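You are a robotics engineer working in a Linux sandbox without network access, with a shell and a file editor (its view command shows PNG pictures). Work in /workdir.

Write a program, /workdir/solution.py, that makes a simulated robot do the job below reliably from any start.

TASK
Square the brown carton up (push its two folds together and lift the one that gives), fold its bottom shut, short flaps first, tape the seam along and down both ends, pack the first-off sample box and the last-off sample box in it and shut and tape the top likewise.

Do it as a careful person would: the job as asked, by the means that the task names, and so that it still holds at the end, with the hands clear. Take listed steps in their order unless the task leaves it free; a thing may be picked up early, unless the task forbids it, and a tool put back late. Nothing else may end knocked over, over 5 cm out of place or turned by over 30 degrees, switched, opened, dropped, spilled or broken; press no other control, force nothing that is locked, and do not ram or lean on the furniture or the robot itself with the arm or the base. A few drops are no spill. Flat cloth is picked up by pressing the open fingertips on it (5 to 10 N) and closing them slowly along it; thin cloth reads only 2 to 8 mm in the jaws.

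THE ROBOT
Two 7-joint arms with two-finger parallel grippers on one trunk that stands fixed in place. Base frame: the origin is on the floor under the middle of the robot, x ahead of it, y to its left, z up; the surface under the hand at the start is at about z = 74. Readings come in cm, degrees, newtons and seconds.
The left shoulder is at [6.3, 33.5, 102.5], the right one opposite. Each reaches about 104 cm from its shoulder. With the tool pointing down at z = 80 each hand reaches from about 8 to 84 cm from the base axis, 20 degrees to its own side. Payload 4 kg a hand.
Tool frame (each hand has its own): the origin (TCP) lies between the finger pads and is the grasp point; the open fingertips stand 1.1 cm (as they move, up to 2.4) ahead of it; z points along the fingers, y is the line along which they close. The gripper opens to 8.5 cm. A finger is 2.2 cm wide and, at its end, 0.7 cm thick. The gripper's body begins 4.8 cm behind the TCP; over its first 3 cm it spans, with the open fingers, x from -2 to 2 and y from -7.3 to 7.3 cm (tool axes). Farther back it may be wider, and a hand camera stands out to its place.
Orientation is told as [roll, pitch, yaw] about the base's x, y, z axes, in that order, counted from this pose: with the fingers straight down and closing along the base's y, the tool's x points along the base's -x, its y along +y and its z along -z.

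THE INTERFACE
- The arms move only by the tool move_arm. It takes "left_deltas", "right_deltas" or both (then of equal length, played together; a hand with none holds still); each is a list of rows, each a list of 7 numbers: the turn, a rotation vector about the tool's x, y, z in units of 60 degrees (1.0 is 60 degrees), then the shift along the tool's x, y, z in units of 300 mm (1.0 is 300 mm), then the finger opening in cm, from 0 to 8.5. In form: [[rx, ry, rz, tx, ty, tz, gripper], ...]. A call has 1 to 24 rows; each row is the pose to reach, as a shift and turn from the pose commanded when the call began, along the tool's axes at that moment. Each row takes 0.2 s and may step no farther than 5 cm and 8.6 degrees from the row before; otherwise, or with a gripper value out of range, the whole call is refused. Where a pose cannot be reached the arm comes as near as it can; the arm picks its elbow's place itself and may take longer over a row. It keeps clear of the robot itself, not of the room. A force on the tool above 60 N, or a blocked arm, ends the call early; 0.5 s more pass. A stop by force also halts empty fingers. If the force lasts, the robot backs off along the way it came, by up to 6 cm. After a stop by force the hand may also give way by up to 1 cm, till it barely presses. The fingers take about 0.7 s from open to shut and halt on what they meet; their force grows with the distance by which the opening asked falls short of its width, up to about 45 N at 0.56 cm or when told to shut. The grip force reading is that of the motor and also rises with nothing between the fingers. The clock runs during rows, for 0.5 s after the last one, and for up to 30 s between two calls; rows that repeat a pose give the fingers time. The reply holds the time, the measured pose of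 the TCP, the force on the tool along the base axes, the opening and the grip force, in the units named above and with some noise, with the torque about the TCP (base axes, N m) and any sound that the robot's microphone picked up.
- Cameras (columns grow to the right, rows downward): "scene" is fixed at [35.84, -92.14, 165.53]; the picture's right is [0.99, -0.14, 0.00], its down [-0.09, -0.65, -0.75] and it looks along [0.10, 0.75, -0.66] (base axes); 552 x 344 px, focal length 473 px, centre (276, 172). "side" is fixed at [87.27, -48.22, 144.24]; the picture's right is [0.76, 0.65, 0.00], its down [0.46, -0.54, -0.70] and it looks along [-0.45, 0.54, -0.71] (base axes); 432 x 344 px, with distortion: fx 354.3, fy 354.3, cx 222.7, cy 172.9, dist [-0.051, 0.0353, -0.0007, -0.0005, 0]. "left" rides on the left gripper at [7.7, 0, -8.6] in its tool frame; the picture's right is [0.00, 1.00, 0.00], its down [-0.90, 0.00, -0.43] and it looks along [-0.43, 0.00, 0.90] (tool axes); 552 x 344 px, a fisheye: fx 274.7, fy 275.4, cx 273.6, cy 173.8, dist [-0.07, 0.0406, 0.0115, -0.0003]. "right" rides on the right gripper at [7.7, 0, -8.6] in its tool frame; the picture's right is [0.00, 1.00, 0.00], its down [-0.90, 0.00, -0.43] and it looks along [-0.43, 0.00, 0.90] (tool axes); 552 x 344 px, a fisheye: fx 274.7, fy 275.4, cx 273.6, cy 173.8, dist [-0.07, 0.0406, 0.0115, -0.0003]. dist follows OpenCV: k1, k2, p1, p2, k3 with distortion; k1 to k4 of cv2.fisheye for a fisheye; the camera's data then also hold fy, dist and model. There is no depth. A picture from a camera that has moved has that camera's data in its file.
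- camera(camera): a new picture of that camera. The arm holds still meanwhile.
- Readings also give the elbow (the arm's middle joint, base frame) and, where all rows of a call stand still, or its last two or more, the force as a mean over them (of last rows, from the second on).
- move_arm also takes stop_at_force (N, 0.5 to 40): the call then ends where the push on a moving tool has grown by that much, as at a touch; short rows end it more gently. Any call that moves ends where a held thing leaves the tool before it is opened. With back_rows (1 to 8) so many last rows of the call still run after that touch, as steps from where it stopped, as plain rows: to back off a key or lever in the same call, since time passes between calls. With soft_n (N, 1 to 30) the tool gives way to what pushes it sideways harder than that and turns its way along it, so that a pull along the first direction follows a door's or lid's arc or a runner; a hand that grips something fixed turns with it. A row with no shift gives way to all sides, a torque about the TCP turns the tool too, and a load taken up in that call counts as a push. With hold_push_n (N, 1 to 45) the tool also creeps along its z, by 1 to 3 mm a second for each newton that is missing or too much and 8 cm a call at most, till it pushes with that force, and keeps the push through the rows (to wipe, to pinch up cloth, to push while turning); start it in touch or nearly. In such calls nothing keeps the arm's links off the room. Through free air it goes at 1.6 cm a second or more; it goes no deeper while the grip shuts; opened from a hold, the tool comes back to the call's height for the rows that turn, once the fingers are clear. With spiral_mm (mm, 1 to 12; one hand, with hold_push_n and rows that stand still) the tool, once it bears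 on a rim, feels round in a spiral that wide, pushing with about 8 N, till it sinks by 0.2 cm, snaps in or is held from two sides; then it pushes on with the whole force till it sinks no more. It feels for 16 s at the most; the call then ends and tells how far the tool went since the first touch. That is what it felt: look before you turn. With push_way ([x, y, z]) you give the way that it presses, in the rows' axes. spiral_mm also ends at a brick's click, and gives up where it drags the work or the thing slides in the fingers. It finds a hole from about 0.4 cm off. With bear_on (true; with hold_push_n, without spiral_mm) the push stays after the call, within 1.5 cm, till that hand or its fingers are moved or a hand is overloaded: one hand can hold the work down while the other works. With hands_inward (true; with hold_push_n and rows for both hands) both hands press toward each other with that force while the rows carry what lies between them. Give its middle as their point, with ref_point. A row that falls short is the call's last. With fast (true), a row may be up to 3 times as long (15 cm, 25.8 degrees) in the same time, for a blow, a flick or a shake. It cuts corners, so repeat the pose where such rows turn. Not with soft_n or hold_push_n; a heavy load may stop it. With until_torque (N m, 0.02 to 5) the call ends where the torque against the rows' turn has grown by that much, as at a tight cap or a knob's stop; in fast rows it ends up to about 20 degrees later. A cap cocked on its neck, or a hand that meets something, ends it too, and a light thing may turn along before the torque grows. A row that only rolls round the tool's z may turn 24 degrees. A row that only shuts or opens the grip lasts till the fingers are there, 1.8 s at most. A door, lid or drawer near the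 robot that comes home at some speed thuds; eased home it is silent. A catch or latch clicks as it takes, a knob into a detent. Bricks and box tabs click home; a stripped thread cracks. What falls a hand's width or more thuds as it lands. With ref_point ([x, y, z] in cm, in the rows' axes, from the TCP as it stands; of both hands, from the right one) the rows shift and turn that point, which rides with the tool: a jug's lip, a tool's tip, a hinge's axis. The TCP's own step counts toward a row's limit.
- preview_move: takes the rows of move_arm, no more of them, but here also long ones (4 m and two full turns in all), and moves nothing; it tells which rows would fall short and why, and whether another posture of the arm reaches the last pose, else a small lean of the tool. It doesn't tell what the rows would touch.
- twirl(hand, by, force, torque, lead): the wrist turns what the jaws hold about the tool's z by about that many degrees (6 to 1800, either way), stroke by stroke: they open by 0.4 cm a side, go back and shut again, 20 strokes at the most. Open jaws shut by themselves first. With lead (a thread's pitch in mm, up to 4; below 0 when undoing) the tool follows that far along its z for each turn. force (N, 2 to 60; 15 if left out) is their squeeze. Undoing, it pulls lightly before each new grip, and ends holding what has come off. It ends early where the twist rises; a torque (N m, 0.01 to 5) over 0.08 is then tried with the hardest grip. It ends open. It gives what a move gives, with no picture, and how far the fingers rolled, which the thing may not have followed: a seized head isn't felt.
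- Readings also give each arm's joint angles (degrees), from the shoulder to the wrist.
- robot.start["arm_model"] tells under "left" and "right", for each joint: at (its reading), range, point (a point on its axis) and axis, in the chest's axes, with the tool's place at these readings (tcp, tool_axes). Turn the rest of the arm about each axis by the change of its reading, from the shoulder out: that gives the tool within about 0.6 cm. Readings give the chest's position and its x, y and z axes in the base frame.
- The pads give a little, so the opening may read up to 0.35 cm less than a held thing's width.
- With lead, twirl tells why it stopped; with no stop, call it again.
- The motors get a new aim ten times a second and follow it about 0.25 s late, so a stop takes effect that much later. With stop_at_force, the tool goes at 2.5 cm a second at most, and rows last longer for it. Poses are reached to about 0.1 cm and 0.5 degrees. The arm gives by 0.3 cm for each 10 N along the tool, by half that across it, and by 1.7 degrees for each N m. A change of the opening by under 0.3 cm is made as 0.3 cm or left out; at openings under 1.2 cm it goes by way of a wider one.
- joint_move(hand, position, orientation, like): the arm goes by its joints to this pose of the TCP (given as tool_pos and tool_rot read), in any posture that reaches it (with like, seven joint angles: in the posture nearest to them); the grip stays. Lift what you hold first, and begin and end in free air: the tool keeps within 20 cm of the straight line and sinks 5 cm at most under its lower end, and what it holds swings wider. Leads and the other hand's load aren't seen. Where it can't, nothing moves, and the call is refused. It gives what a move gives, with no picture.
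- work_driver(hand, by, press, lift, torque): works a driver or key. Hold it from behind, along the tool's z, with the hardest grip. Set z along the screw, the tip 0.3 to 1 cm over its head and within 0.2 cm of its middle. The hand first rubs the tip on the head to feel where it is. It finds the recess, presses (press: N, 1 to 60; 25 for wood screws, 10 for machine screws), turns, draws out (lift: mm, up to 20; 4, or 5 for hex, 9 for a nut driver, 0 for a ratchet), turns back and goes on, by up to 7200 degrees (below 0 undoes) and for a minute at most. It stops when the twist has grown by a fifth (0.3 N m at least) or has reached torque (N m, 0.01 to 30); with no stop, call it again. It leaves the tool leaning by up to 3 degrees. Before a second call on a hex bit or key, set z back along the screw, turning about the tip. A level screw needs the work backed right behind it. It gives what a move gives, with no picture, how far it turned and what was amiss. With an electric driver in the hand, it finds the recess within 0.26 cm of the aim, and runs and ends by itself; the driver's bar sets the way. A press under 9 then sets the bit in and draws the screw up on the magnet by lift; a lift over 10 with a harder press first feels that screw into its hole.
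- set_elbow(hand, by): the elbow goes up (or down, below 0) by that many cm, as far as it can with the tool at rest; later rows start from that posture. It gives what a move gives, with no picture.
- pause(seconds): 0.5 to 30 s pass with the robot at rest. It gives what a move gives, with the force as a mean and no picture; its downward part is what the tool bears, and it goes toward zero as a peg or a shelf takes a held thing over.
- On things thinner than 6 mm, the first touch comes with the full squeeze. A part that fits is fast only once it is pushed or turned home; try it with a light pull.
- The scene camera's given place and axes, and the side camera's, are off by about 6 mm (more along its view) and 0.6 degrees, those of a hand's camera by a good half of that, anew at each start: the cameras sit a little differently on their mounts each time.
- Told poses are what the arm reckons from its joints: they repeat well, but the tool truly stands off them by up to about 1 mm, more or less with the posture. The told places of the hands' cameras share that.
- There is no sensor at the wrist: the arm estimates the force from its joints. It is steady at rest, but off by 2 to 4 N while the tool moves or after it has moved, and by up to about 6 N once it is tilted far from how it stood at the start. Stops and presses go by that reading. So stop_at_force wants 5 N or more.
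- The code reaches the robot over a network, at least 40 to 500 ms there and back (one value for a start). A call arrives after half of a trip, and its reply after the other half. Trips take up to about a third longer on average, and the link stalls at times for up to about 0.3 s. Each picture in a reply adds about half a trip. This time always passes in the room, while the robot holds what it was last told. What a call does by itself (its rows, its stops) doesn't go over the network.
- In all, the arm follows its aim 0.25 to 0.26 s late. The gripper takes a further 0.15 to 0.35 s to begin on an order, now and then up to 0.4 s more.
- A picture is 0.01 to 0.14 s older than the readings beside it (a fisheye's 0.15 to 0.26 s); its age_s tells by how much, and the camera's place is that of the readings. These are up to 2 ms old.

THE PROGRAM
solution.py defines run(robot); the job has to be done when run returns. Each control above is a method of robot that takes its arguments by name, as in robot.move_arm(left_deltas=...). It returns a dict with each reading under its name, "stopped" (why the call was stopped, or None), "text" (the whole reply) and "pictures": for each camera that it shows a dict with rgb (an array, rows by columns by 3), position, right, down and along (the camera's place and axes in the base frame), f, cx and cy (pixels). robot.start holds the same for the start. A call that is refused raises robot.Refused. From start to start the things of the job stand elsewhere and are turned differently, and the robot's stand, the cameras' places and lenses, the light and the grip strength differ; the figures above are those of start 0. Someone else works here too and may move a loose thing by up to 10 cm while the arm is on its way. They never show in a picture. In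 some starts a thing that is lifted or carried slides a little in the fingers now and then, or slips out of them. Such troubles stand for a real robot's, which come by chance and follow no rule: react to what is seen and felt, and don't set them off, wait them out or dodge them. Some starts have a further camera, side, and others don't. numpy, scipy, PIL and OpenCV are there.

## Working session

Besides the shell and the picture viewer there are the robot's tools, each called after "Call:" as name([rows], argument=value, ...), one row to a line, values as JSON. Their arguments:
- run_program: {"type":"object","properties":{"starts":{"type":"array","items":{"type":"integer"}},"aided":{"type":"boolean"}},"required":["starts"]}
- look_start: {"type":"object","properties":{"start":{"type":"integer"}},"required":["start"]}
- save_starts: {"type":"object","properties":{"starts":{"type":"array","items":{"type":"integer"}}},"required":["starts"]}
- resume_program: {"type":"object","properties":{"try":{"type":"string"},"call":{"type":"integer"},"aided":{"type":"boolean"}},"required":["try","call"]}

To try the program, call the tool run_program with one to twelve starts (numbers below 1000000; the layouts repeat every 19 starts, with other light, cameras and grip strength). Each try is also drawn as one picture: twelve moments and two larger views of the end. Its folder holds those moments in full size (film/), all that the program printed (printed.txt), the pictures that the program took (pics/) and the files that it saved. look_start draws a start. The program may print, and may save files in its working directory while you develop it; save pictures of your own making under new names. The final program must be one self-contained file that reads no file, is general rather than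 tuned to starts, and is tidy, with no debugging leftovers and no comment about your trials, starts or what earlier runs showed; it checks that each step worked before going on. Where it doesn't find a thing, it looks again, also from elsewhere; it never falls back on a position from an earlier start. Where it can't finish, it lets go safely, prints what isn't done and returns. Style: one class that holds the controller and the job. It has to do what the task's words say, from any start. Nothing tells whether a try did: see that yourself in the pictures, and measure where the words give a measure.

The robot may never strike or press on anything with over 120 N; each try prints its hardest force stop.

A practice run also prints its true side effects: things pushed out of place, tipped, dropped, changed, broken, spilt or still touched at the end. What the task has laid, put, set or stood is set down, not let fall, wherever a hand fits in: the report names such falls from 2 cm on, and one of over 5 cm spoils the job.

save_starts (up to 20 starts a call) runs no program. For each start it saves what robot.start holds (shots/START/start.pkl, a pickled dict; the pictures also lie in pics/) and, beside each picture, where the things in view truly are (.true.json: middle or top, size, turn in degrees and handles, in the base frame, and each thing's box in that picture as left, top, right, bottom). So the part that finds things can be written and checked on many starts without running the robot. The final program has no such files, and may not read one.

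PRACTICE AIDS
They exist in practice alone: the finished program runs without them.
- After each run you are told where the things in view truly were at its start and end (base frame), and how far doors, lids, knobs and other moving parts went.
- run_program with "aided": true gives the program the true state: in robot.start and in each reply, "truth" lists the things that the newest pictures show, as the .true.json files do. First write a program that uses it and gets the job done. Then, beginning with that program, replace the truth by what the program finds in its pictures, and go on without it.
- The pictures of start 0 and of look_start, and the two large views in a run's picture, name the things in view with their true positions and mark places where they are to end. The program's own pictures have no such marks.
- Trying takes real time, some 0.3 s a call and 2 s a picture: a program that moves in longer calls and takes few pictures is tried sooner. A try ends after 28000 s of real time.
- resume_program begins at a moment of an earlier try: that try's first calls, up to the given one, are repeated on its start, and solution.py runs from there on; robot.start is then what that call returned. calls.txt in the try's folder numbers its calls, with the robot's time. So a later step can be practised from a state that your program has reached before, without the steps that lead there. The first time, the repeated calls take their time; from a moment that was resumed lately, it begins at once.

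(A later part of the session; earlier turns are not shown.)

View /workdir/v/all0.png

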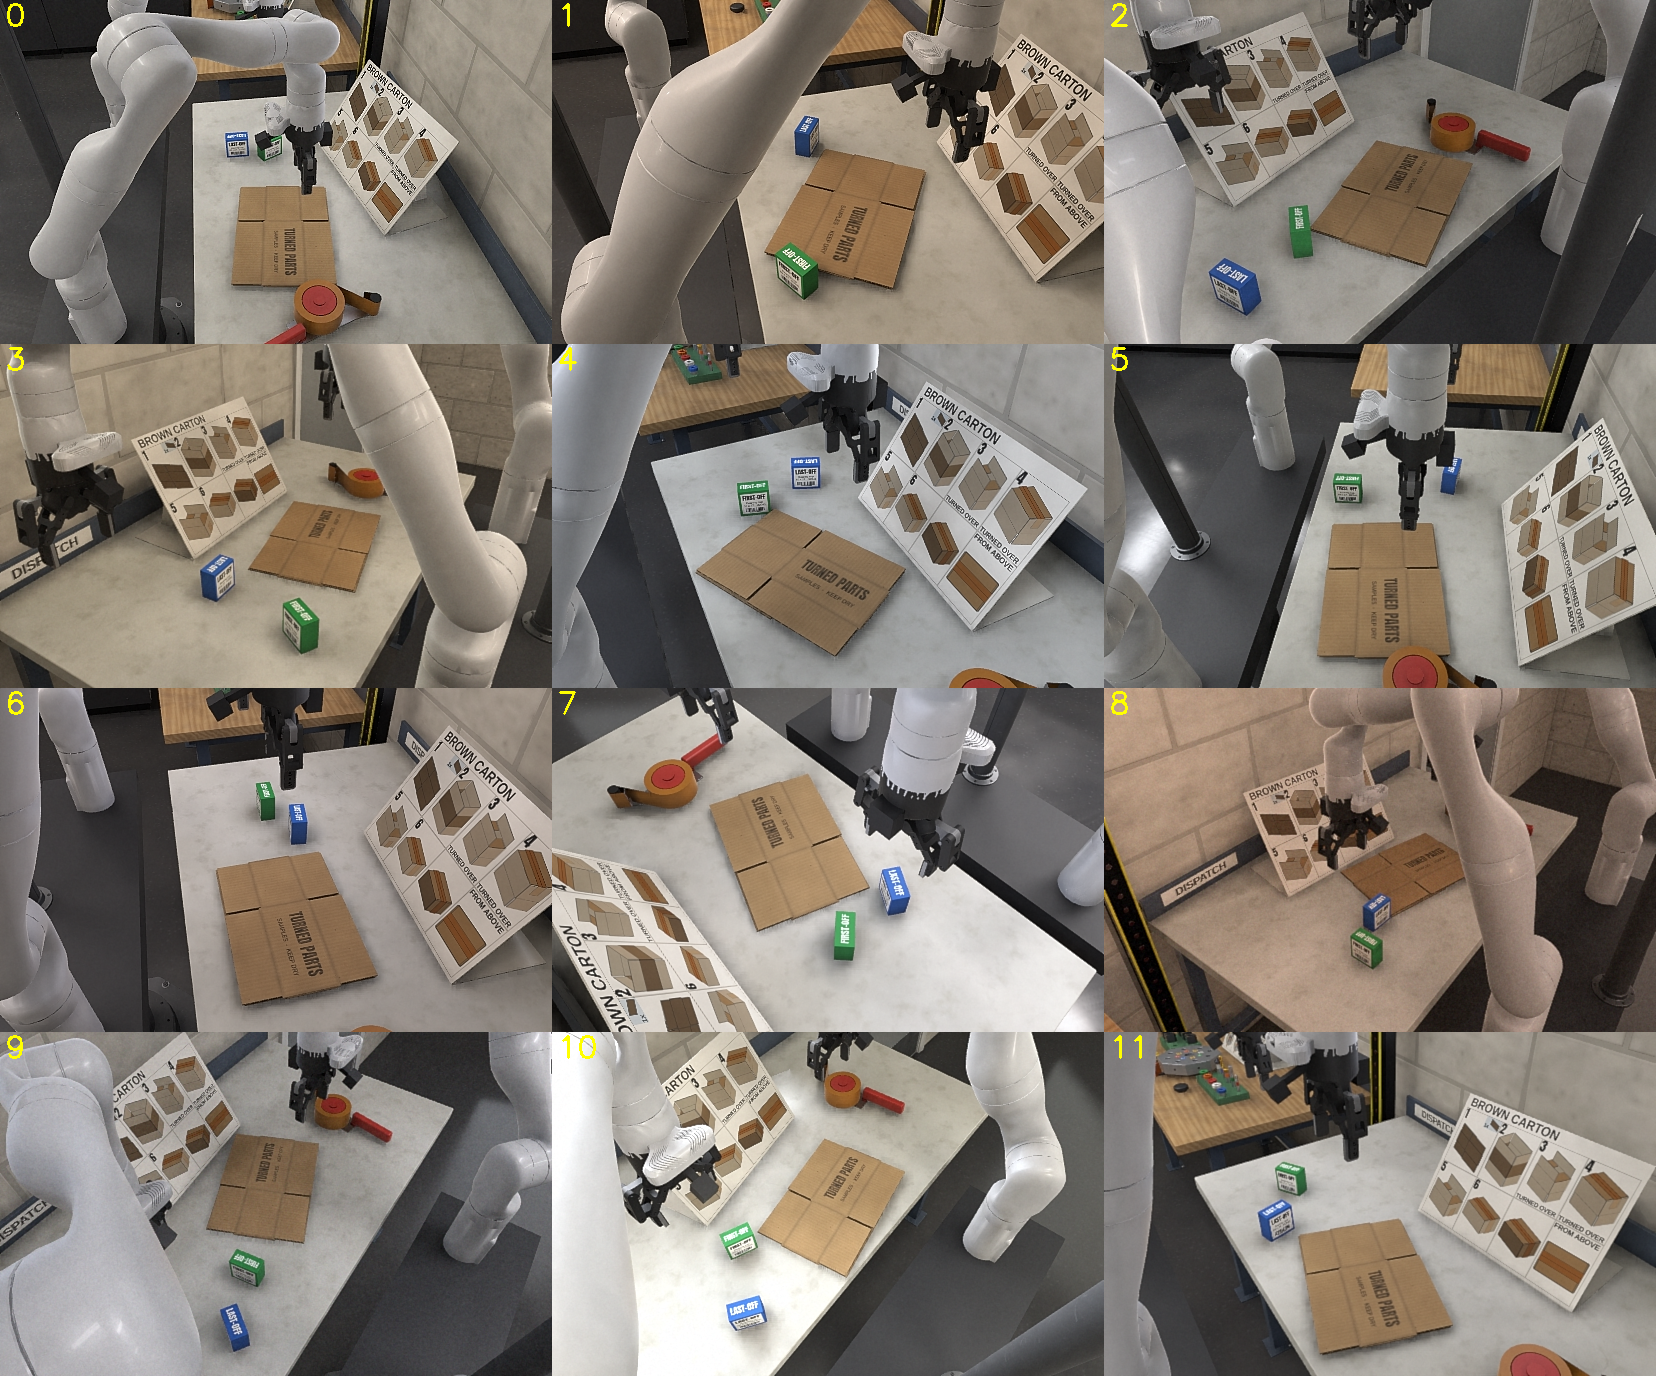

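View /workdir/v/s0_scene.png

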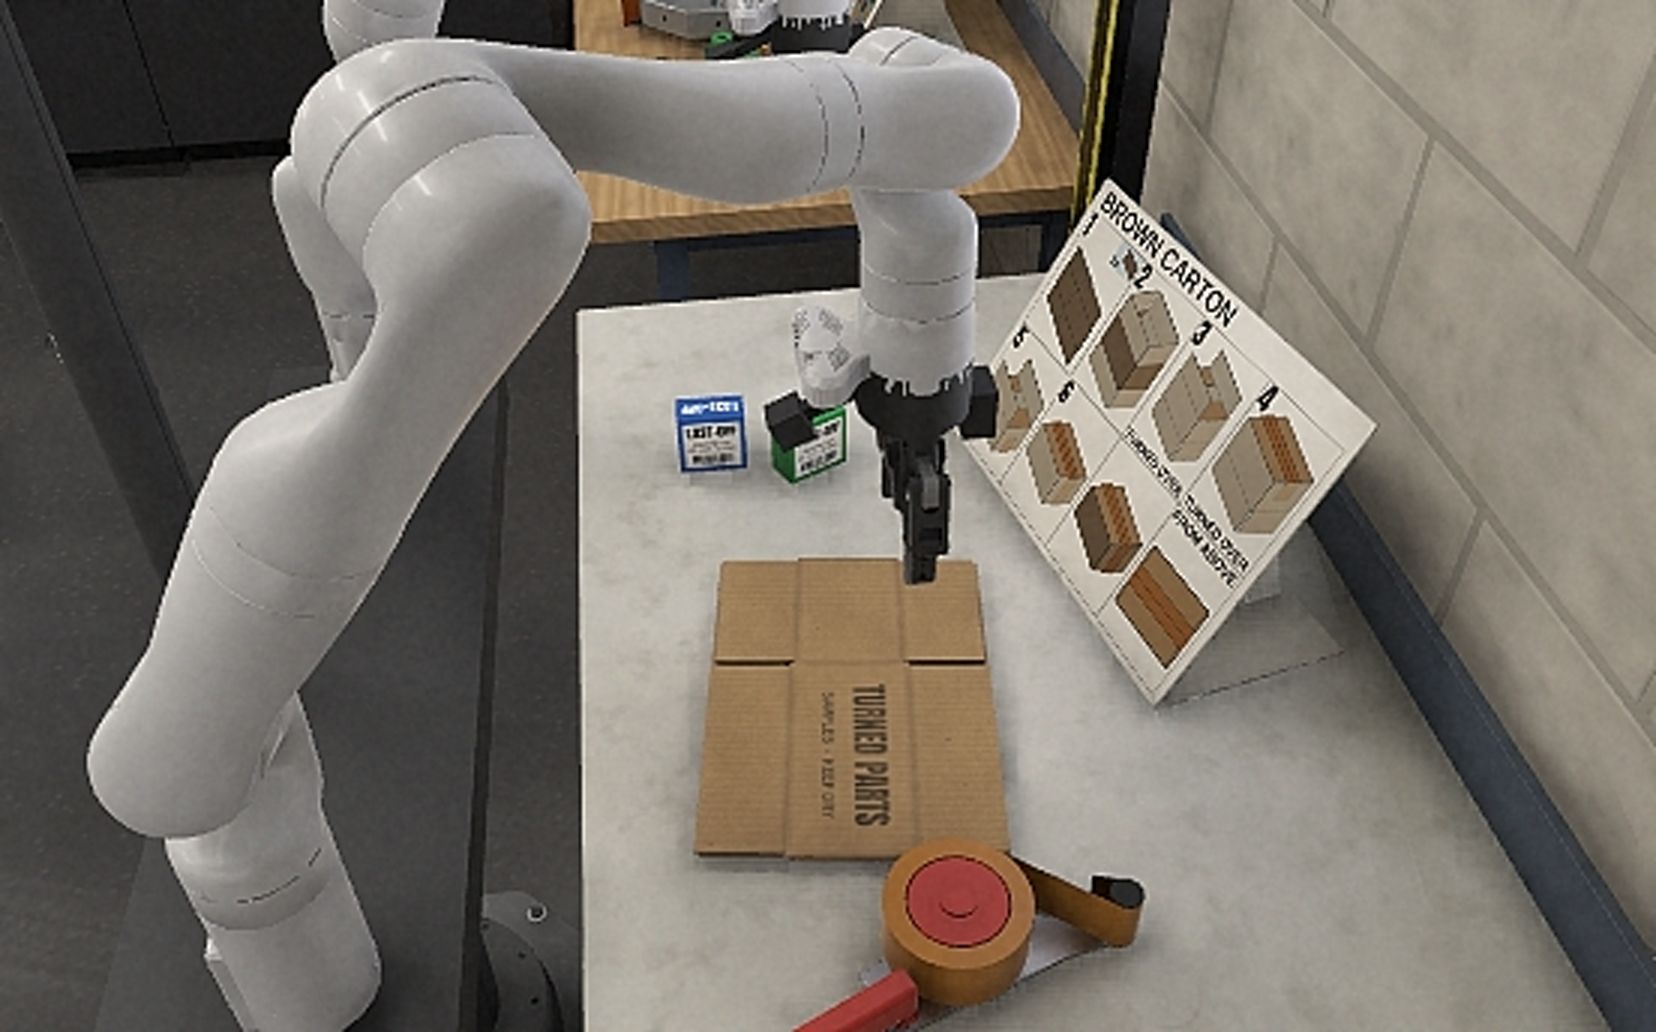

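```bash
cd /workdir; cat > base.py <<'E'
import numpy as np, cv2, pickle, json
from scipy.spatial.transform import Rotation as Rot
R0=np.diag([-1.,1,-1])
X,Y,Z=np.eye(3)
def unit(v):
    v=np.asarray(v,float); return v/np.linalg.norm(v)
def rot(axis,deg): return Rot.from_rotvec(unit(axis)*np.radians(deg)).as_matrix()
def from_rpy(r): return Rot.from_euler('xyz',r,degrees=True).as_matrix()@R0
def to_rpy(R): return Rot.from_matrix(R@R0.T).as_euler('xyz',degrees=True)
def frame(z,y):
    z=unit(z); y=unit(np.asarray(y,float)-z*np.dot(y,z)); return np.column_stack([np.cross(y,z),y,z])
def angle(A,B): return np.degrees(Rot.from_matrix(A.T@B).magnitude())
def blend(A,B,s): return A@Rot.from_rotvec(Rot.from_matrix(A.T@B).as_rotvec()*s).as_matrix()
H=('left','right')
class B:
    def __init__(s,robot):
        s.r=robot; s.cmd={}; s.grip={}; s.last=robot.start; s.n=0
        for h in H:
            s.sync(h); s.grip[h]=min(8.5,s.last[h+'_finger_gap'])
    def pose(s,h): return np.array(s.last[h+'_tool_pos'],float),from_rpy(s.last[h+'_tool_rot'])
    def force(s,h): return np.array(s.last[h+'_contact_force'],float)
    def sync(s,h): s.cmd[h]=s.pose(h)
    def play(s,paths,**kw):
        """paths: hand -> list of (p,R,g), one per row"""
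        n=max(len(v) for v in paths.values())
        paths={h:list(v)+[v[-1]]*(n-len(v)) for h,v in paths.items()}
        for i in range(0,n,24):
            a={}
            for h,v in paths.items():
                p0,Q=s.cmd[h]
                a[h+'_deltas']=[[*map(float,np.degrees(Rot.from_matrix(Q.T@R).as_rotvec())/60),*map(float,Q.T@(p-p0)/30),float(g)] for p,R,g in v[i:i+24]]
            s.last=s.r.move_arm(**a,**kw)
            for h,v in paths.items():
                p,R,g=v[i:i+24][-1]; s.cmd[h]=(np.array(p,float),R); s.grip[h]=g
                if s.last['stopped'] or 'hold_push_n' in kw or 'soft_n' in kw: s.sync(h)
            if s.last['stopped']:
                print('STOP',s.last['stopped']); return False
        return True
    def go(s,step=4.,turn=8.,hold=0,**kw):
        """left=(p,R,g) or a list of them; None keeps"""
        goals={h:kw.pop(h) for h in H if h in kw}
        goals={h:(g if isinstance(g,list) else [g]) for h,g in goals.items()}
        cur={h:(*s.cmd[h],s.grip[h]) for h in goals}
        paths={h:[] for h in goals}
        for k in range(max(len(g) for g in goals.values())):
            nxt={}
            for h,g in goals.items():
                w=list(g[min(k,len(g)-1)])+[None]*3
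                nxt[h]=tuple(c if x is None else (np.array(x,float) if j<2 else x) for j,(c,x) in enumerate(zip(cur[h],w)))
            n=max(max(np.linalg.norm(nxt[h][0]-cur[h][0])/step,angle(nxt[h][1],cur[h][1])/turn) for h in goals)
            n=max(1,int(np.ceil(n-1e-6)))
            for h in goals:
                for i in range(1,n+1):
                    paths[h].append((cur[h][0]+(nxt[h][0]-cur[h][0])*i/n,blend(cur[h][1],nxt[h][1],i/n),nxt[h][2]))
            cur=nxt
        for h in goals: paths[h]+=[paths[h][-1]]*hold
        return s.play(paths,**kw)
    def cam(s,c):
        r=s.r.camera(camera=c); s.last={**s.last,**r}
        return r['pictures'][c]
    def snap(s,name,cams=('scene','side')):
        for c in cams:
            if c not in s.r.start['pictures'] and c=='side': continue
            p=s.cam(c)
            pickle.dump((p,s.last.get('truth')),open(f'{name}_{c}.pkl','wb'))
    def say(s,tag=''):
        L=s.last
        print(tag,'t=%.1f'%L['t'],*['| %s p=%s r=%s F=%s g=%.2f'%(h[0],np.round(L[h+'_tool_pos'],1).tolist(),np.round(L[h+'_tool_rot']).astype(int).tolist(),np.round(L[h+'_contact_force'],1).tolist(),L[h+'_finger_gap']) for h in H])
    def truth(s):
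        return {t['name']:t for t in s.last['truth']} if isinstance(s.last.get('truth'),list) else {t['name']:t for t in s.last['truth']['things']}
E
cat > mk.sh <<'E'
#!/bin/bash
cat /workdir/base.py "$@" > /workdir/solution.py
E
chmod +x mk.sh
cat > e1.py <<'E'
def run(robot):
    b=B(robot)
    print(type(robot.start['truth']), list(robot.start.keys()))
    # leaflet
    b.go(left=([52,8,104],rot(Z,10)@rot(Y,-25)@R0))
    print(b.last['text']); print(b.last.keys(), b.last['pictures'].keys())
    b.snap('leaf',['left'])
    b.go(left=([56,15,97],rot(Z,10)@rot(Y,-25)@R0)); b.snap('leaf2',['left'])
    b.go(left=([58,0,97],rot(Z,10)@rot(Y,-25)@R0)); b.snap('leaf3',['left'])
    b.go(left=([50,30,104],R0))
    b.go(right=([50,-39,92],R0)); b.snap('gun1',['right'])
    b.go(right=([57,-35,86],rot(Y,15)@R0)); b.snap('gun2',['right'])
    b.go(right=([44,-42,86],rot(Y,15)@R0)); b.snap('gun3',['right'])
    b.go(right=([54,-30,86],rot(Z,-70)@rot(Y,-25)@R0)); b.snap('gun4',['right']); b.say()
    b.go(right=([52,-44,90],R0))
    b.go(right=([54,-44,86],rot(Z,100)@rot(Y,-25)@R0)); b.snap('gun5',['right']); b.say()
    b.go(right=([52,-44,90],R0))
    b.go(right=([50,-12,92],R0)); b.snap('cart',['right'])
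    b.go(right=([36,-12,80],rot(Y,-35)@R0)); b.snap('cart2',['right']); b.say()
E
./mk.sh e1.py
```

```text
(no output)
```

Call:
run_program(starts=[0], aided=true)

```text
start 0: the program ran to its end; ended at 39 s after 23 calls; force stops 0; side effects: none; picture: runs/002_start0/film.png
truly, at the start (base frame, cm): brown carton middle [49.0, -4.4, 74.2], turned -98.0 degrees; first-off sample box middle [48.6, 20.9, 77.4], turned -154.0 degrees; brown carton inside top [44.6, -3.8, 81.3], turned -98.0 degrees; last-off sample box middle [38.9, 23.1, 77.4], turned 178.0 degrees; brown carton back wall middle [47.0, -18.3, 75.1], turned to 178.0 degrees (shut 90.0, open 0.0); brown carton back top flap middle [55.6, -19.5, 75.1], turned to 0.0 degrees (shut 90.0, open 0.0); brown carton right wall middle [46.6, -21.3, 74.4], turned to 2.0 degrees (shut 90.0, open 0.0); brown carton back bottom flap middle [38.5, -17.1, 75.1], turned to 0.0 degrees (shut 90.0, open 0.0); red tape gun middle [49.1, -38.5, 76.9], turned 24.0 degrees; brown carton front top flap middle [57.6, -5.6, 74.2], turned to 0.0 degrees (shut 90.0, open 0.0); brown carton left wall middle [49.4, -1.4, 74.8], turned to 2.0 degrees (shut 90.0, open 0.0); brown carton left top flap middle [57.6, -2.6, 74.8], turned to 0.0 degrees (shut 90.0, open 0.0); brown carton front bottom flap middle [40.5, -3.2, 74.2], turned to 0.0 degrees (shut 90.0, open 0.0); brown carton left bottom flap middle [41.3, -0.3, 74.8], turned to 0.0 degrees (shut 90.0, open 0.0); leaflet middle [78.2, 6.0, 87.3], turned -78.0 degrees
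truly, at the end (base frame, cm): brown carton middle [49.0, -4.4, 74.2], turned -98.0 degrees; first-off sample box middle [48.6, 20.9, 77.4], turned -154.0 degrees; brown carton inside top [44.6, -3.8, 81.3], turned -98.0 degrees; last-off sample box middle [38.9, 23.1, 77.4], turned 178.0 degrees; brown carton back top flap middle [55.6, -19.5, 75.1], turned to 0.0 degrees (shut 90.0, open 0.0); brown carton back wall middle [47.0, -18.3, 75.1], turned to 178.0 degrees (shut 90.0, open 0.0); brown carton right wall middle [46.6, -21.3, 74.4], turned to 2.0 degrees (shut 90.0, open 0.0); brown carton front top flap middle [57.6, -5.6, 74.2], turned to 0.0 degrees (shut 90.0, open 0.0); brown carton left top flap middle [57.6, -2.6, 74.8], turned to 0.0 degrees (shut 90.0, open 0.0); red tape gun middle [49.1, -38.5, 76.9], turned 24.0 degrees; brown carton left wall middle [49.4, -1.4, 74.8], turned to 2.0 degrees (shut 90.0, open 0.0); brown carton back bottom flap middle [38.5, -17.1, 75.1], turned to 0.0 degrees (shut 90.0, open 0.0); brown carton front bottom flap middle [40.5, -3.2, 74.2], turned to 0.0 degrees (shut 90.0, open 0.0); brown carton left bottom flap middle [41.3, -0.3, 74.8], turned to 0.0 degrees (shut 90.0, open 0.0); leaflet middle [78.2, 6.0, 87.3], turned -78.0 degrees
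truly, parts that move: brown carton back wall turns from 90 (shut) to 0 (open) degrees: 178 at the start, 178 to 178 on the way, 178 at the end; brown carton back top flap turns from 90 (shut) to 0 (open) degrees: 0 at the start, 0 to 0 on the way, 0 at the end; brown carton right wall turns from 90 (shut) to 0 (open) degrees: 2 at the start, 2 to 2 on the way, 2 at the end; brown carton back bottom flap turns from 90 (shut) to 0 (open) degrees: 0 at the start, 0 to 0 on the way, 0 at the end; brown carton front top flap turns from 90 (shut) to 0 (open) degrees: 0 at the start, 0 to 0 on the way, 0 at the end; brown carton left wall turns from 90 (shut) to 0 (open) degrees: 2 at the start, 2 to 2 on the way, 2 at the end; brown carton left top flap turns from 90 (shut) to 0 (open) degrees: 0 at the start, 0 to 0 on the way, 0 at the end; brown carton front bottom flap turns from 90 (shut) to 0 (open) degrees: 0 at the start, 0 to 0 on the way, 0 at the end
<class 'list'> ['stopped', 'text', 't', 'left_tool_pos', 'left_tool_rot', 'left_contact_force', 'left_moment', 'left_finger_gap', 'left_grasp_force', 'left_joint angles', 'left_elbow', 'right_tool_pos', 'right_tool_rot', 'right_contact_force', 'right_moment', 'right_finger_gap', 'right_grasp_force', 'right_joint angles', 'right_elbow', 'chest position', 'chest axes', 'truth', 'pictures', 'arm_model']
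t: 3.1
left_tool_pos: [52.04, 8.07, 103.94]
left_tool_rot: [-0.1, -24.9, 10.0]
left_contact_force: [-2.4, 0.5, -0.7]
left_moment: [-0.21, -0.42, -0.07]
left_finger_gap: 8.51
left_grasp_force: 0.1
left_joint angles: [86.9, 54.8, 106.2, 92.7, -55.5, 76.8, -175.1]
left_elbow: [9.19, -1.59, 126.18]
right_tool_pos: [50.78, -19.34, 100.55]
right_tool_rot: [-0.1, -0.1, 0.0]
right_contact_force: [1.2, 0.7, 0.3]
right_moment: [-0.03, 0.16, 0.0]
right_finger_gap: 8.51
right_grasp_force: 0.0
right_joint angles: [-13.6, 32.1, -50.8, 82.8, 25.1, 76.8, 141.4]
right_elbow: [27.11, -38.89, 138.4]
left joints allow a turn about the tool's z of: [360.0, 0.0]
chest position: [-0.01, 0.01, 102.48]
chest axes: [[1.0, 0.0, 0.0], [0.0, 1.0, 0.0], [0.0, 0.0, 1.0]]
dict_keys(['stopped', 'text', 't', 'left_tool_pos', 'left_tool_rot', 'left_contact_force', 'left_moment', 'left_finger_gap', 'left_grasp_force', 'left_joint angles', 'left_elbow', 'right_tool_pos', 'right_tool_rot', 'right_contact_force', 'right_moment', 'right_finger_gap', 'right_grasp_force', 'right_joint angles', 'right_elbow', "left joints allow a turn about the tool's z of", 'chest position', 'chest axes', 'truth', 'pictures']) dict_keys([])
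 t=22.8 | l p=[49.7, 32.6, 104.0] r=[0, 0, 0] F=[-2.1, -1.5, 0.9] g=8.51 | r p=[54.0, -30.1, 86.0] r=[0, -25, -70] F=[1.3, 0.3, 2.3] g=8.51
 t=29.3 | l p=[49.7, 32.6, 104.0] r=[0, 0, 0] F=[-2.0, -1.6, 0.3] g=8.51 | r p=[52.8, -44.0, 88.3] r=[6, -10, 39] F=[0.4, 1.1, 1.0] g=8.51
 t=38.7 | l p=[49.7, 32.6, 104.0] r=[0, 0, 0] F=[-1.7, -0.4, -0.5] g=8.51 | r p=[59.4, -19.3, 77.1] r=[-18, -31, -49] F=[1.4, 0.2, 1.1] g=8.51
```

```bash
cd /workdir; ls runs/002_start0 runs/002_start0/*/ | head -70; cat runs/002_start0/calls.txt | head; cat > mont.py <<'E'
import sys,cv2,numpy as np,pickle,glob,os
def load(f):
    if f.endswith('.pkl'): return pickle.load(open(f,'rb'))[0]['rgb'][:,:,::-1].copy()
    return cv2.imread(f)
def mont(fs,out='v/m.png',cols=3,sc=1.,label=True):
    ims=[]
    for f in fs:
        im=load(f) if isinstance(f,str) else f
        im=cv2.resize(im,None,fx=sc,fy=sc,interpolation=cv2.INTER_CUBIC if sc>1 else cv2.INTER_AREA)
        if isinstance(f,str) and label: cv2.putText(im,os.path.basename(f)[:-4],(3,14),0,.5,(0,255,255),1)
        ims.append(im)
    h=max(i.shape[0] for i in ims); w=max(i.shape[1] for i in ims)
    ims=[cv2.copyMakeBorder(i,0,h-i.shape[0],0,w-i.shape[1],0) for i in ims]
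    while len(ims)%cols: ims.append(ims[0]*0)
    cv2.imwrite(out,np.vstack([np.hstack(ims[i:i+cols]) for i in range(0,len(ims),cols)]))
if __name__=='__main__':
    mont(sys.argv[3:],cols=int(sys.argv[1]),sc=float(sys.argv[2]))
E
python3 mont.py 2 1.5 runs/002_start0/leaf*.pkl runs/002_start0/cart_right.pkl
```

```text
runs/002_start0:
calls.txt
cart2_right.pkl
cart_right.pkl
film
film.png
gun1_right.pkl
gun2_right.pkl
gun3_right.pkl
gun4_right.pkl
gun5_right.pkl
leaf2_left.pkl
leaf3_left.pkl
leaf_left.pkl
pics
printed.txt
solution.py

runs/002_start0/film/:
00_0s.png
01_6s.png
02_6s.png
03_12s.png
04_19s.png
05_19s.png
06_27s.png
07_27s.png
08_33s.png
09_39s.png
10_39s.png
11_39s.png

runs/002_start0/pics/:
000_left.json
000_left.png
000_right.json
000_right.png
000_scene.json
000_scene.png
000_side.json
000_side.png
002_left.json
002_left.png
005_left.json
005_left.png
007_left.json
007_left.png
011_right.json
011_right.png
013_right.json
013_right.png
016_right.json
016_right.png
018_right.json
018_right.png
022_right.json
022_right.png
026_right.json
026_right.png
029_right.json
029_right.png
1 3.1 s move_arm
2 3.4 s camera
3 5.6 s move_arm
4 5.9 s camera
5 8.4 s move_arm
6 8.8 s camera
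7 12.1 s move_arm
8 14.1 s move_arm
9 14.4 s camera
10 16.0 s move_arm
```

View /workdir/v/m.png

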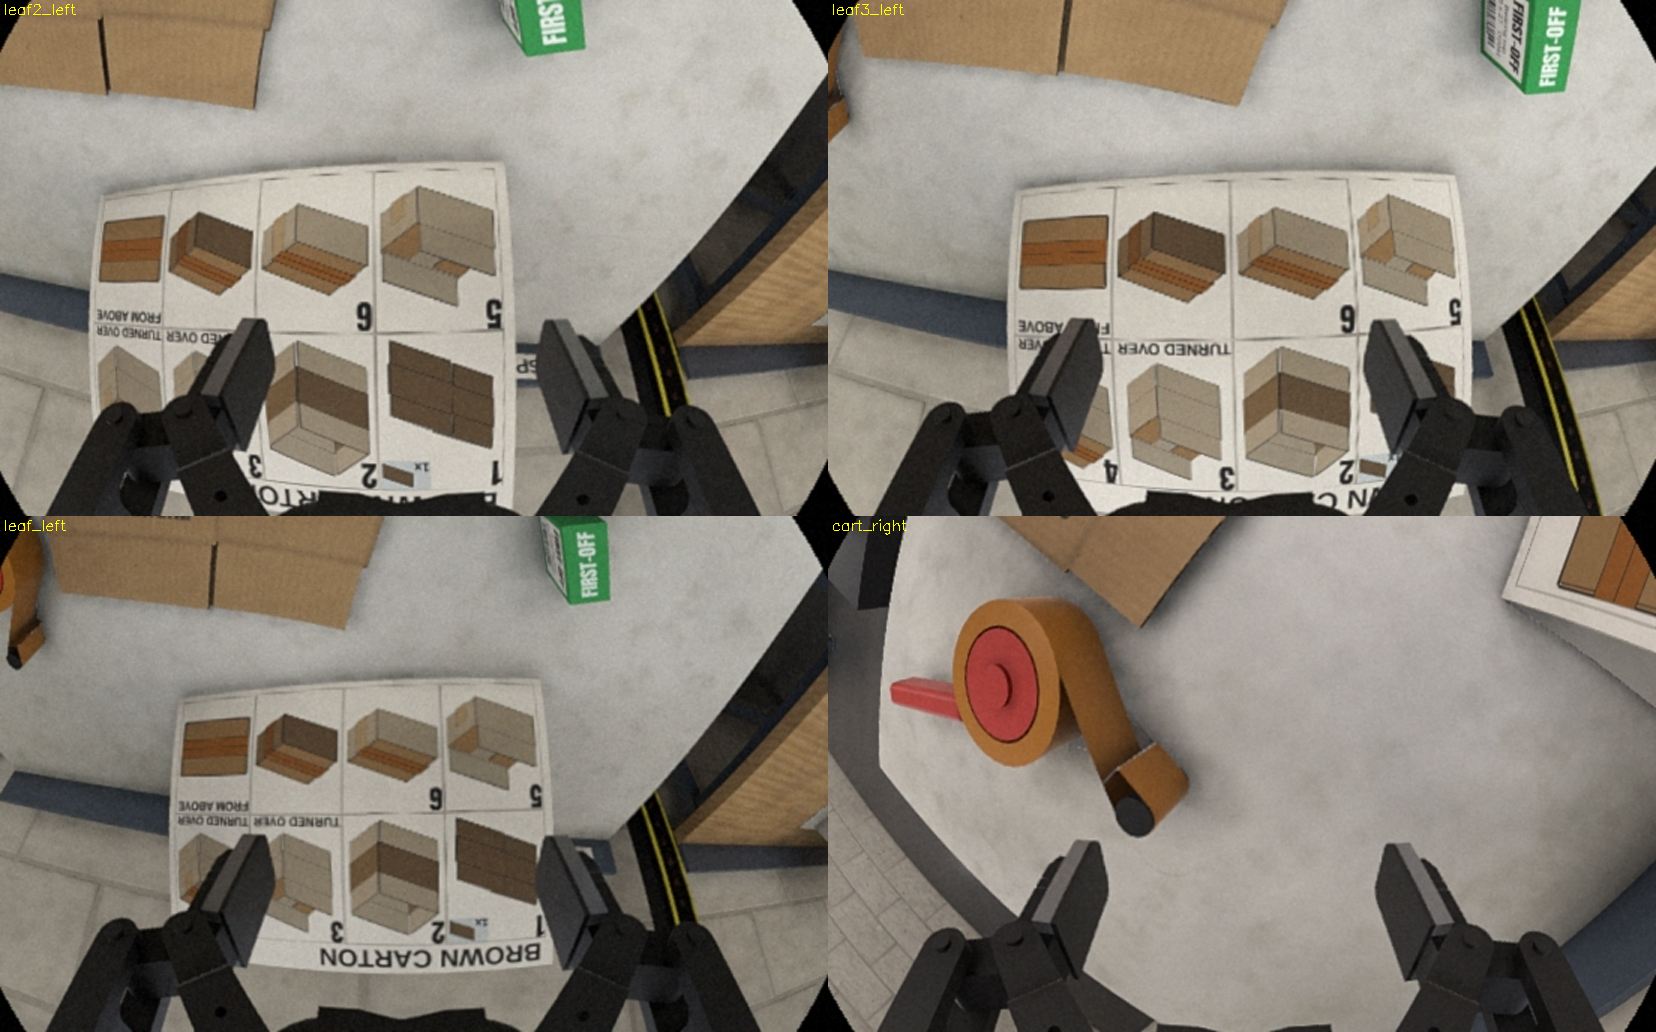

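```bash
cd /workdir; python3 mont.py 2 1.5 runs/002_start0/gun*.pkl runs/002_start0/cart2_right.pkl; python3 - <<'E'
import cv2
im=cv2.imread('/workdir/runs/002_start0/film/00_0s.png');print(im.shape)
print(cv2.imread('/workdir/runs/002_start0/film.png').shape)
E
```

```text
(400, 640, 3)
(1000, 1280, 3)
```

View /workdir/v/m.png

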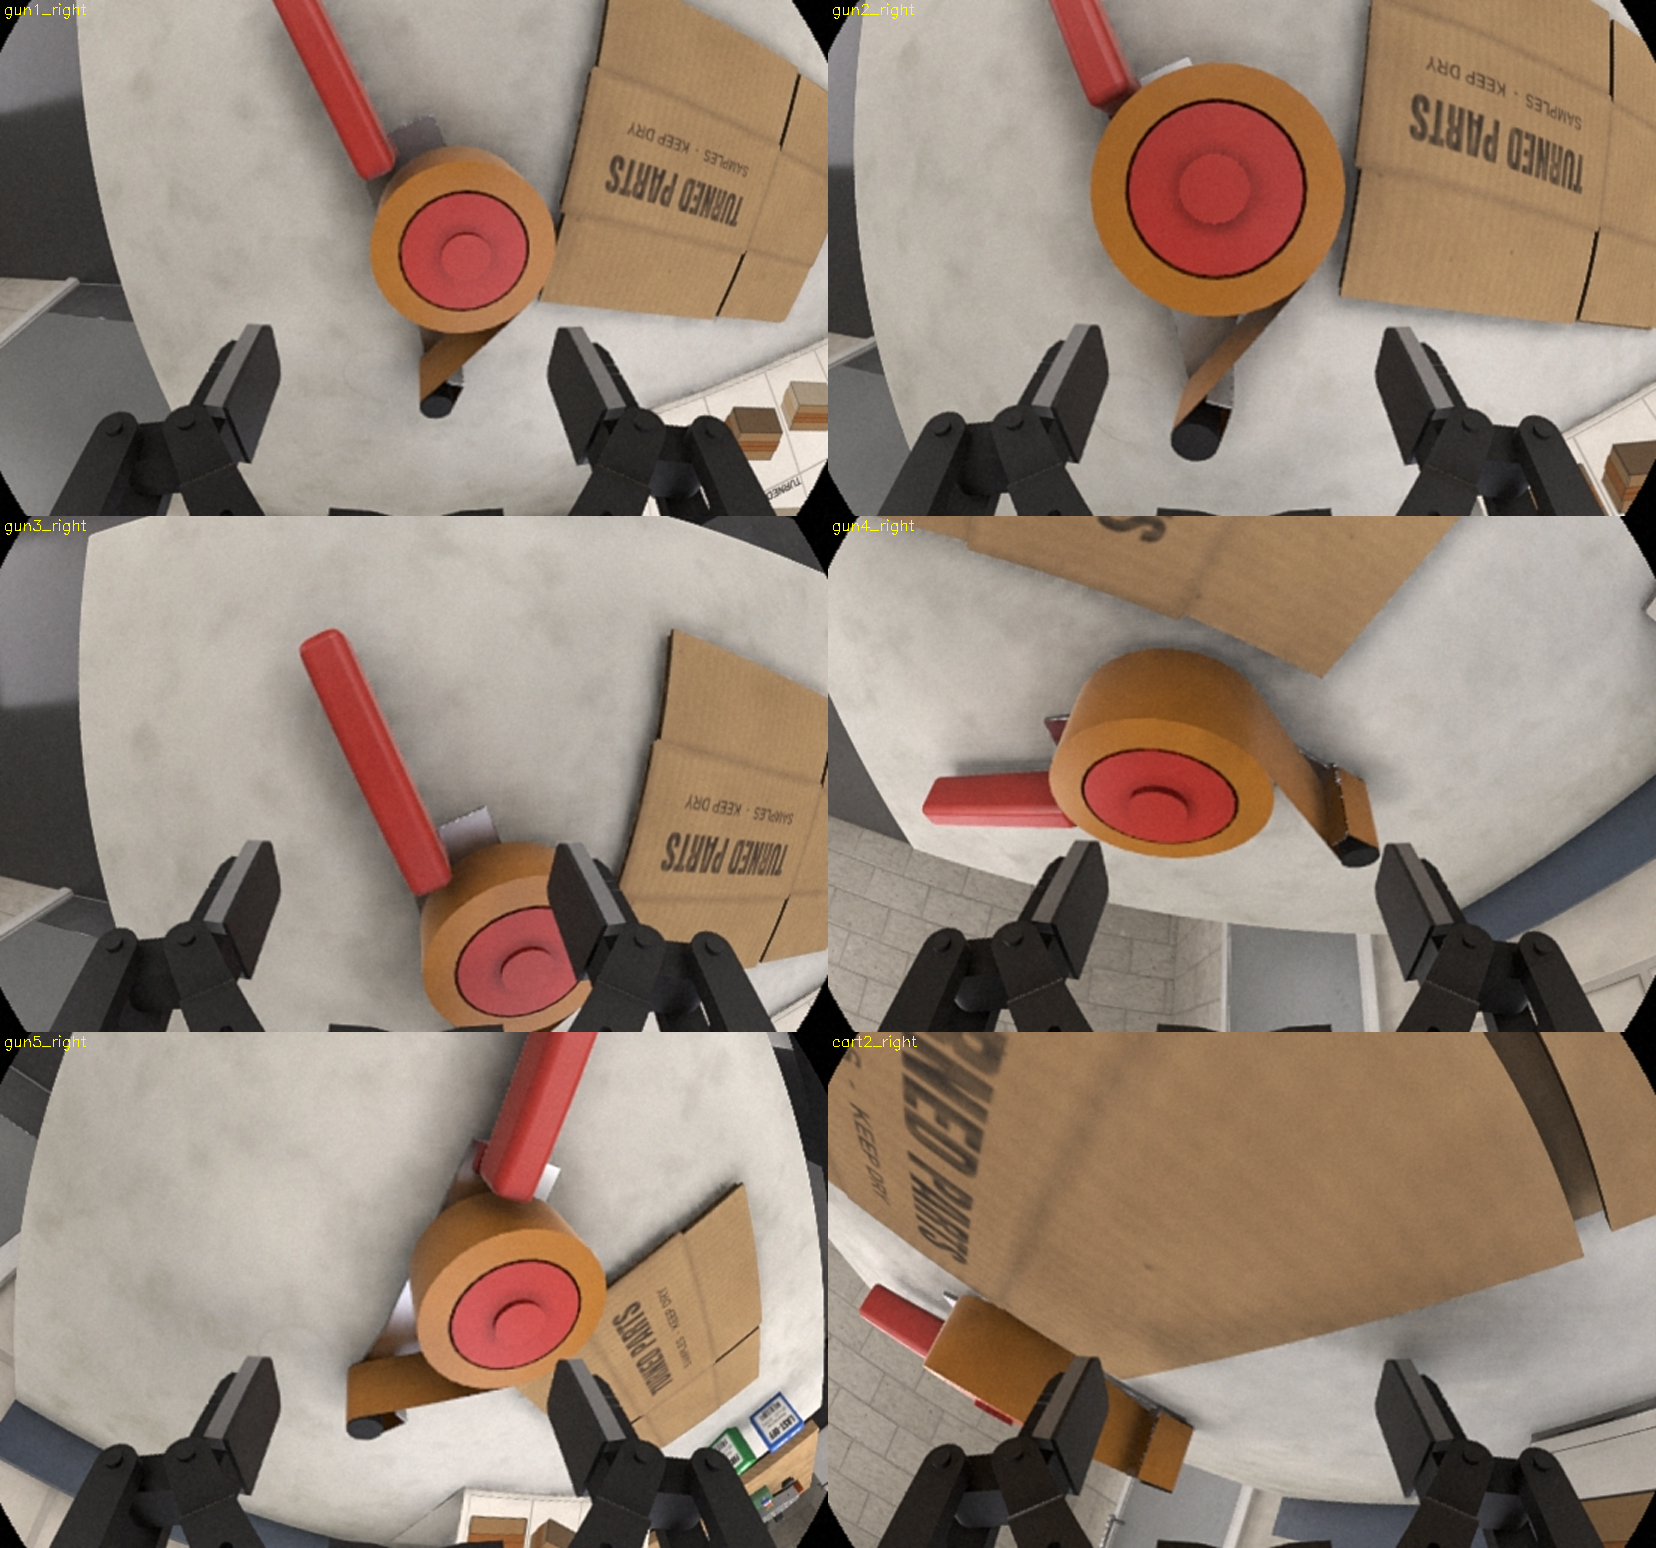

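```bash
cd /workdir; python3 - <<'E'
import pickle
for s in range(19):
    d=pickle.load(open(f'shots/{s}/start.pkl','rb'))
    print(s,d['left_joint angles'],d['right_joint angles'],d['left_tool_rot'],d['right_tool_rot'])
E
python3 - <<'E'
import re
s=open('/workdir/base.py').read()
s=s.replace("""                if s.last['stopped'] or 'hold_push_n' in kw or 'soft_n' in kw: s.sync(h)
""","""                if s.last['stopped'] or 'hold_push_n' in kw or 'soft_n' in kw: s.sync(h)
            ex=[l for l in s.last['text'].split('\\n') if not l.startswith(('t:','left_','right_','chest'))]
            if ex: print('   >>',' / '.join(ex))
            for h in paths:
                p,R=s.pose(h)
                if np.linalg.norm(p-s.cmd[h][0])>1.5 or angle(R,s.cmd[h][1])>4:
                    print('   OFF',h,np.round(p-s.cmd[h][0],1),round(angle(R,s.cmd[h][1]),1),s.last[h+'_joint angles']); s.sync(h)
""")
s=s[:s.index("    def truth(s):")]+'''    def truth(s):
        return {t['name']:t for t in s.last['truth']}
    def ang(s):
        T=s.truth(); c=T.get('brown carton',{})
        print('      C',c.get('centre'),c.get('yaw'),c.get('tilt'),{''.join(w[0] for w in n.split()[2:]).replace('bbf','kb').replace('btf','kt'):t['now'] for n,t in sorted(T.items()) if 'now' in t})
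def lead(g): return 2.4-1.3*(g/8.5)**2
'''
open('/workdir/base.py','w').write(s)
E
cat > e2.py <<'E'
def run(robot):
    b=B(robot); T=b.truth()
    c=np.array(T['brown carton']['centre']); c[2]=74
    a=np.radians(T['brown carton']['yaw']); u=np.array([np.cos(a),np.sin(a),0]); v=np.cross(Z,u)
    P=lambda a,bb,z: c+a*u+bb*v+z*Z
    g=5.
    def lean(side,deg):
        z=-Z*np.cos(np.radians(deg))-side*u*np.sin(np.radians(deg))
        return frame(z,v*side)   # camera outside
    RL=lean(-1,30); RR=lean(1,10)
    print(to_rpy(RL),to_rpy(RR),RL[:,0],RR[:,0])
    # corner of the finger nearest the carton at (pu, z)
    def at(R,p): return p-R[:,2]*lead(g)+R[:,0]*1.1
    b.go(left=[([45,25,100],rot(Z,-100)@R0,g),([45,25,100],rot(Z,-190)@R0,g),(at(RL,P(-12,0,12)),RL)],right=[(at(RR,P(25,-1,12)),RR,g)])
    b.say()
    b.go(left=(at(RL,P(-11,0,1.25)),),right=(at(RR,P(24.6,-1,0.55)),),step=2)
    b.say(); b.snap('a'); b.ang()
    b.go(left=(at(RL,P(-9.8,0,1.25)),),step=.3); b.say(); b.ang()
    b.go(right=(at(RR,P(23.9,-1,0.55)),),step=.3); b.say(); b.ang()
    for th in (5,10,15,20,30,45,60,75,90):
        t=np.radians(th)
        b.go(right=(at(RR,P(10+13.7*np.cos(t),-1,13.7*np.sin(t)-.2)),),step=.7); b.say(th); b.ang()
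        if th in(10,30,90): b.snap(f'b{th}')
    b.go(right=(at(RR,P(26,-1,16)),),step=1); b.say(); b.ang(); b.snap('c'); b.ang()
E
./mk.sh e2.py
```

```text
0 [29.0, 26.4, 50.7, 87.4, -20.8, 76.1, -156.2] [-13.6, 32.1, -50.8, 82.8, 25.1, 76.8, 141.4] [0.0, 0.0, 0.1] [-0.1, -0.1, 0.0]
1 [-29.8, 22.8, -55.9, 84.2, 18.9, 82.8, 153.6] [-2.9, 32.8, -40.9, 77.9, 21.2, 76.9, 142.0] [-0.1, -0.1, 0.1] [0.2, -0.1, 0.2]
2 [4.3, 32.5, -33.3, 73.3, 17.5, 79.2, 143.4] [-16.9, 15.7, -49.5, 89.5, 12.0, 80.3, 146.5] [0.0, 0.0, 0.0] [0.1, -0.1, 0.0]
3 [3.6, 35.2, 44.3, 72.3, -24.0, 81.7, -141.4] [14.5, 21.1, -23.2, 79.8, 8.3, 80.8, 142.4] [0.0, 0.0, 0.0] [0.0, 0.0, 0.0]
4 [-9.0, 18.7, -45.5, 88.0, 13.5, 78.8, 142.5] [-16.5, 28.6, -50.1, 82.4, 22.1, 79.2, 145.8] [0.0, -0.1, -0.1] [-0.1, 0.1, 0.1]
5 [-43.7, 40.1, -74.0, 84.0, 38.5, 84.5, 149.9] [5.2, 23.0, -35.5, 84.3, 13.4, 77.1, 138.4] [0.0, 0.0, -0.1] [0.0, 0.0, 0.0]
6 [-5.3, 16.7, -38.8, 87.7, 10.5, 79.4, 145.7] [-1.9, 18.6, -39.6, 80.3, 11.8, 85.3, 142.8] [0.0, 0.0, 0.1] [0.0, 0.0, 0.0]
7 [1.6, 23.6, -42.2, 81.0, 15.9, 81.5, 136.3] [-34.4, 33.9, -76.1, 84.0, 32.8, 87.3, 139.2] [0.2, 0.0, 0.1] [0.1, 0.0, -0.1]
8 [-7.4, 20.6, -25.9, 88.5, 9.2, 72.9, 160.1] [-11.6, 30.9, -49.9, 77.5, 23.4, 82.1, 142.7] [0.0, 0.0, 0.0] [0.0, -0.1, 0.1]
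9 [-5.3, 27.8, -36.8, 79.5, 16.5, 78.1, 148.3] [-39.3, 39.5, -82.7, 92.0, 39.4, 83.8, 133.7] [-0.1, 0.0, 0.1] [0.0, -0.1, 0.0]
10 [13.7, 19.3, -22.4, 77.3, 7.3, 84.8, 144.4] [27.5, 32.7, 52.7, 83.9, -26.3, 76.2, -152.9] [0.0, 0.0, 0.0] [0.0, -0.1, 0.1]
11 [-34.8, 26.8, -63.6, 90.0, 24.4, 78.4, 148.7] [-14.1, 15.8, -48.0, 84.7, 11.7, 84.6, 146.2] [0.0, 0.0, 0.1] [0.1, -0.1, 0.1]
12 [16.9, 22.2, -22.0, 77.5, 8.3, 81.7, 141.3] [-36.6, 29.6, -74.3, 80.7, 28.5, 90.5, 144.8] [0.0, 0.0, 0.1] [0.0, -0.1, 0.0]
13 [38.6, 18.3, -7.1, 84.0, 2.3, 77.8, 134.1] [34.5, 25.0, 70.9, 91.0, -23.8, 81.1, -141.5] [0.0, 0.0, 0.0] [0.0, 0.0, 0.0]
14 [-37.7, 26.9, -85.6, 88.4, 26.8, 89.4, 132.3] [-16.9, 14.9, -49.3, 86.3, 11.3, 83.9, 147.5] [0.0, 0.0, 0.1] [0.0, -0.1, 0.1]
15 [-7.3, 26.2, -36.5, 80.9, 15.5, 78.0, 150.4] [-20.1, 31.4, -55.7, 85.9, 26.2, 76.6, 142.2] [0.0, 0.0, 0.0] [0.0, 0.1, 0.0]
16 [-8.5, 32.7, -48.5, 77.2, 24.2, 80.5, 140.8] [-25.2, 32.3, -62.0, 87.0, 28.9, 78.0, 140.9] [0.0, -0.1, 0.0] [0.0, -0.1, 0.0]
17 [-14.6, 26.4, -45.7, 80.9, 18.8, 80.5, 148.9] [-36.3, 31.6, -75.9, 82.5, 30.5, 89.1, 142.2] [0.0, 0.0, 0.0] [0.0, 0.0, 0.0]
18 [9.2, 34.7, -29.7, 71.9, 16.8, 77.6, 142.0] [48.3, 20.1, 77.4, 92.7, -19.8, 83.1, -149.2] [0.0, 0.0, 0.0] [0.0, 0.0, 0.1]
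```

```bash
cd /workdir; cat > kin.py <<'E'
class Kin:
    def __init__(s,start,h):
        m=start['arm_model'][h]; s.h=h
        C=np.array(start['chest axes']).T; o=np.array(start['chest position'])
        s.at=np.array(m['at']); s.lim=np.array(m['range'])
        s.pt=np.array(m['point'])@C.T+o; s.ax=np.array([unit(a) for a in m['axis']])@C.T
        s.tcp=C@m['tcp']+o; s.R=C@np.array(m['tool_axes']).T
    def fk(s,q):
        Rs=Rot.from_rotvec(s.ax*np.radians(np.asarray(q)-s.at)[:,None]).as_matrix()
        R=np.eye(3); t=np.zeros(3); pts=[]; axs=[]
        for Ri,p,a in zip(Rs,s.pt,s.ax):
            pts.append(R@p+t); axs.append(R@a)
            t=t+R@(p-Ri@p); R=R@Ri
        return R@s.tcp+t,R@s.R,np.array(pts),np.array(axs)
    def ik(s,p,R,q,bias=0.,n=60):
        q=np.array(q,float)
        for i in range(n):
            tp,tR,pts,axs=s.fk(q)
            e=np.r_[(p-tp)/30,Rot.from_matrix(R@tR.T).as_rotvec()]
            if np.linalg.norm(e)<1e-3 and (not bias or i>n*.6): break
            J=np.vstack([np.cross(axs,tp-pts).T/30,axs.T])
            Ji=J.T@np.linalg.inv(J@J.T+1e-3*np.eye(6))
            d=Ji@e
            if bias and i<n*.6:
                x=(q-s.lim.mean(1))/(np.diff(s.lim)[:,0]/2)
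                up=np.cross(axs,pts[3]-pts)[:,2]*(np.arange(7)<3)/40
                d+=(np.eye(7)-Ji@J)@(-x**5+.5*up)*bias
            d*=min(1,.4/max(abs(d).max(),1e-9))
            q=np.clip(q+np.degrees(d),s.lim[:,0],s.lim[:,1])
        return q,np.linalg.norm(e)
    def margin(s,q): return np.min(np.minimum(q-s.lim[:,0],s.lim[:,1]-q))
    def postures(s,p,R):
        out=[]
        for j5 in(0,-90,90):
          for j6 in (70,-70):
            for j7 in(-100,0,100):
                az=np.degrees(np.arctan2(*(p-s.pt[0])[1::-1]))
                q,e=s.ik(p,R,[-az if s.h=='left' else az,30,0,90,j5,j6,j7],bias=.3)
                if e<5e-3 and all(abs(q-o).max()>15 for o in out): out.append(q)
        return out
E
cat > t1.py <<'E'
exec(open('base.py').read()); exec(open('kin.py').read())
np.set_printoptions(precision=1,suppress=True,linewidth=150)
d=pickle.load(open('shots/0/start.pkl','rb')); d1=pickle.load(open('shots/13/start.pkl','rb'))
for h in H:
    k=Kin(d,h); print(h,k.fk(d1[h+'_joint angles'])[0],d1[h+'_tool_pos'])
    print(k.fk([0,0,0,0,0,0,0])[2],k.fk([0,0,0,0,0,0,0])[0]); print(k.fk([20,30,0,90,0,60,0])[:2], to_rpy(k.fk([20,30,0,90,0,60,0])[1]))
E
python3 t1.py
```

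```text
left [ 37.6   2.7 104.9] [37.53, 2.73, 104.92]
[[  6.   33.   89.6]
 [  6.   33.5 102.5]
 [  6.   34.2 123.5]
 [  6.   33.5 144.6]
 [  6.   32.9 165.4]
 [  6.   32.9 176. ]
 [  6.   32.9 192.7]] [  6.   32.9 206.9]
(array([51.3, 16.4, 92.2]), array([[ 0.9, -0.3, -0. ],
       [-0.3, -0.9,  0. ],
       [-0. , -0. , -1. ]])) [ -0.  -0. 160.]
right [ 46.3 -42.3 104.3] [46.33, -42.26, 104.32]
[[  6.  -33.   89.6]
 [  6.  -33.5 102.5]
 [  6.  -34.2 123.5]
 [  6.  -33.5 144.6]
 [  6.  -32.9 165.4]
 [  6.  -32.9 176. ]
 [  6.  -32.9 192.7]] [  6.  -32.9 207. ]
(array([ 51.3, -16.4,  92.2]), array([[ 0.9,  0.3, -0. ],
       [ 0.3, -0.9, -0. ],
       [-0. ,  0. , -1. ]])) [   0.   -0. -160.]
```

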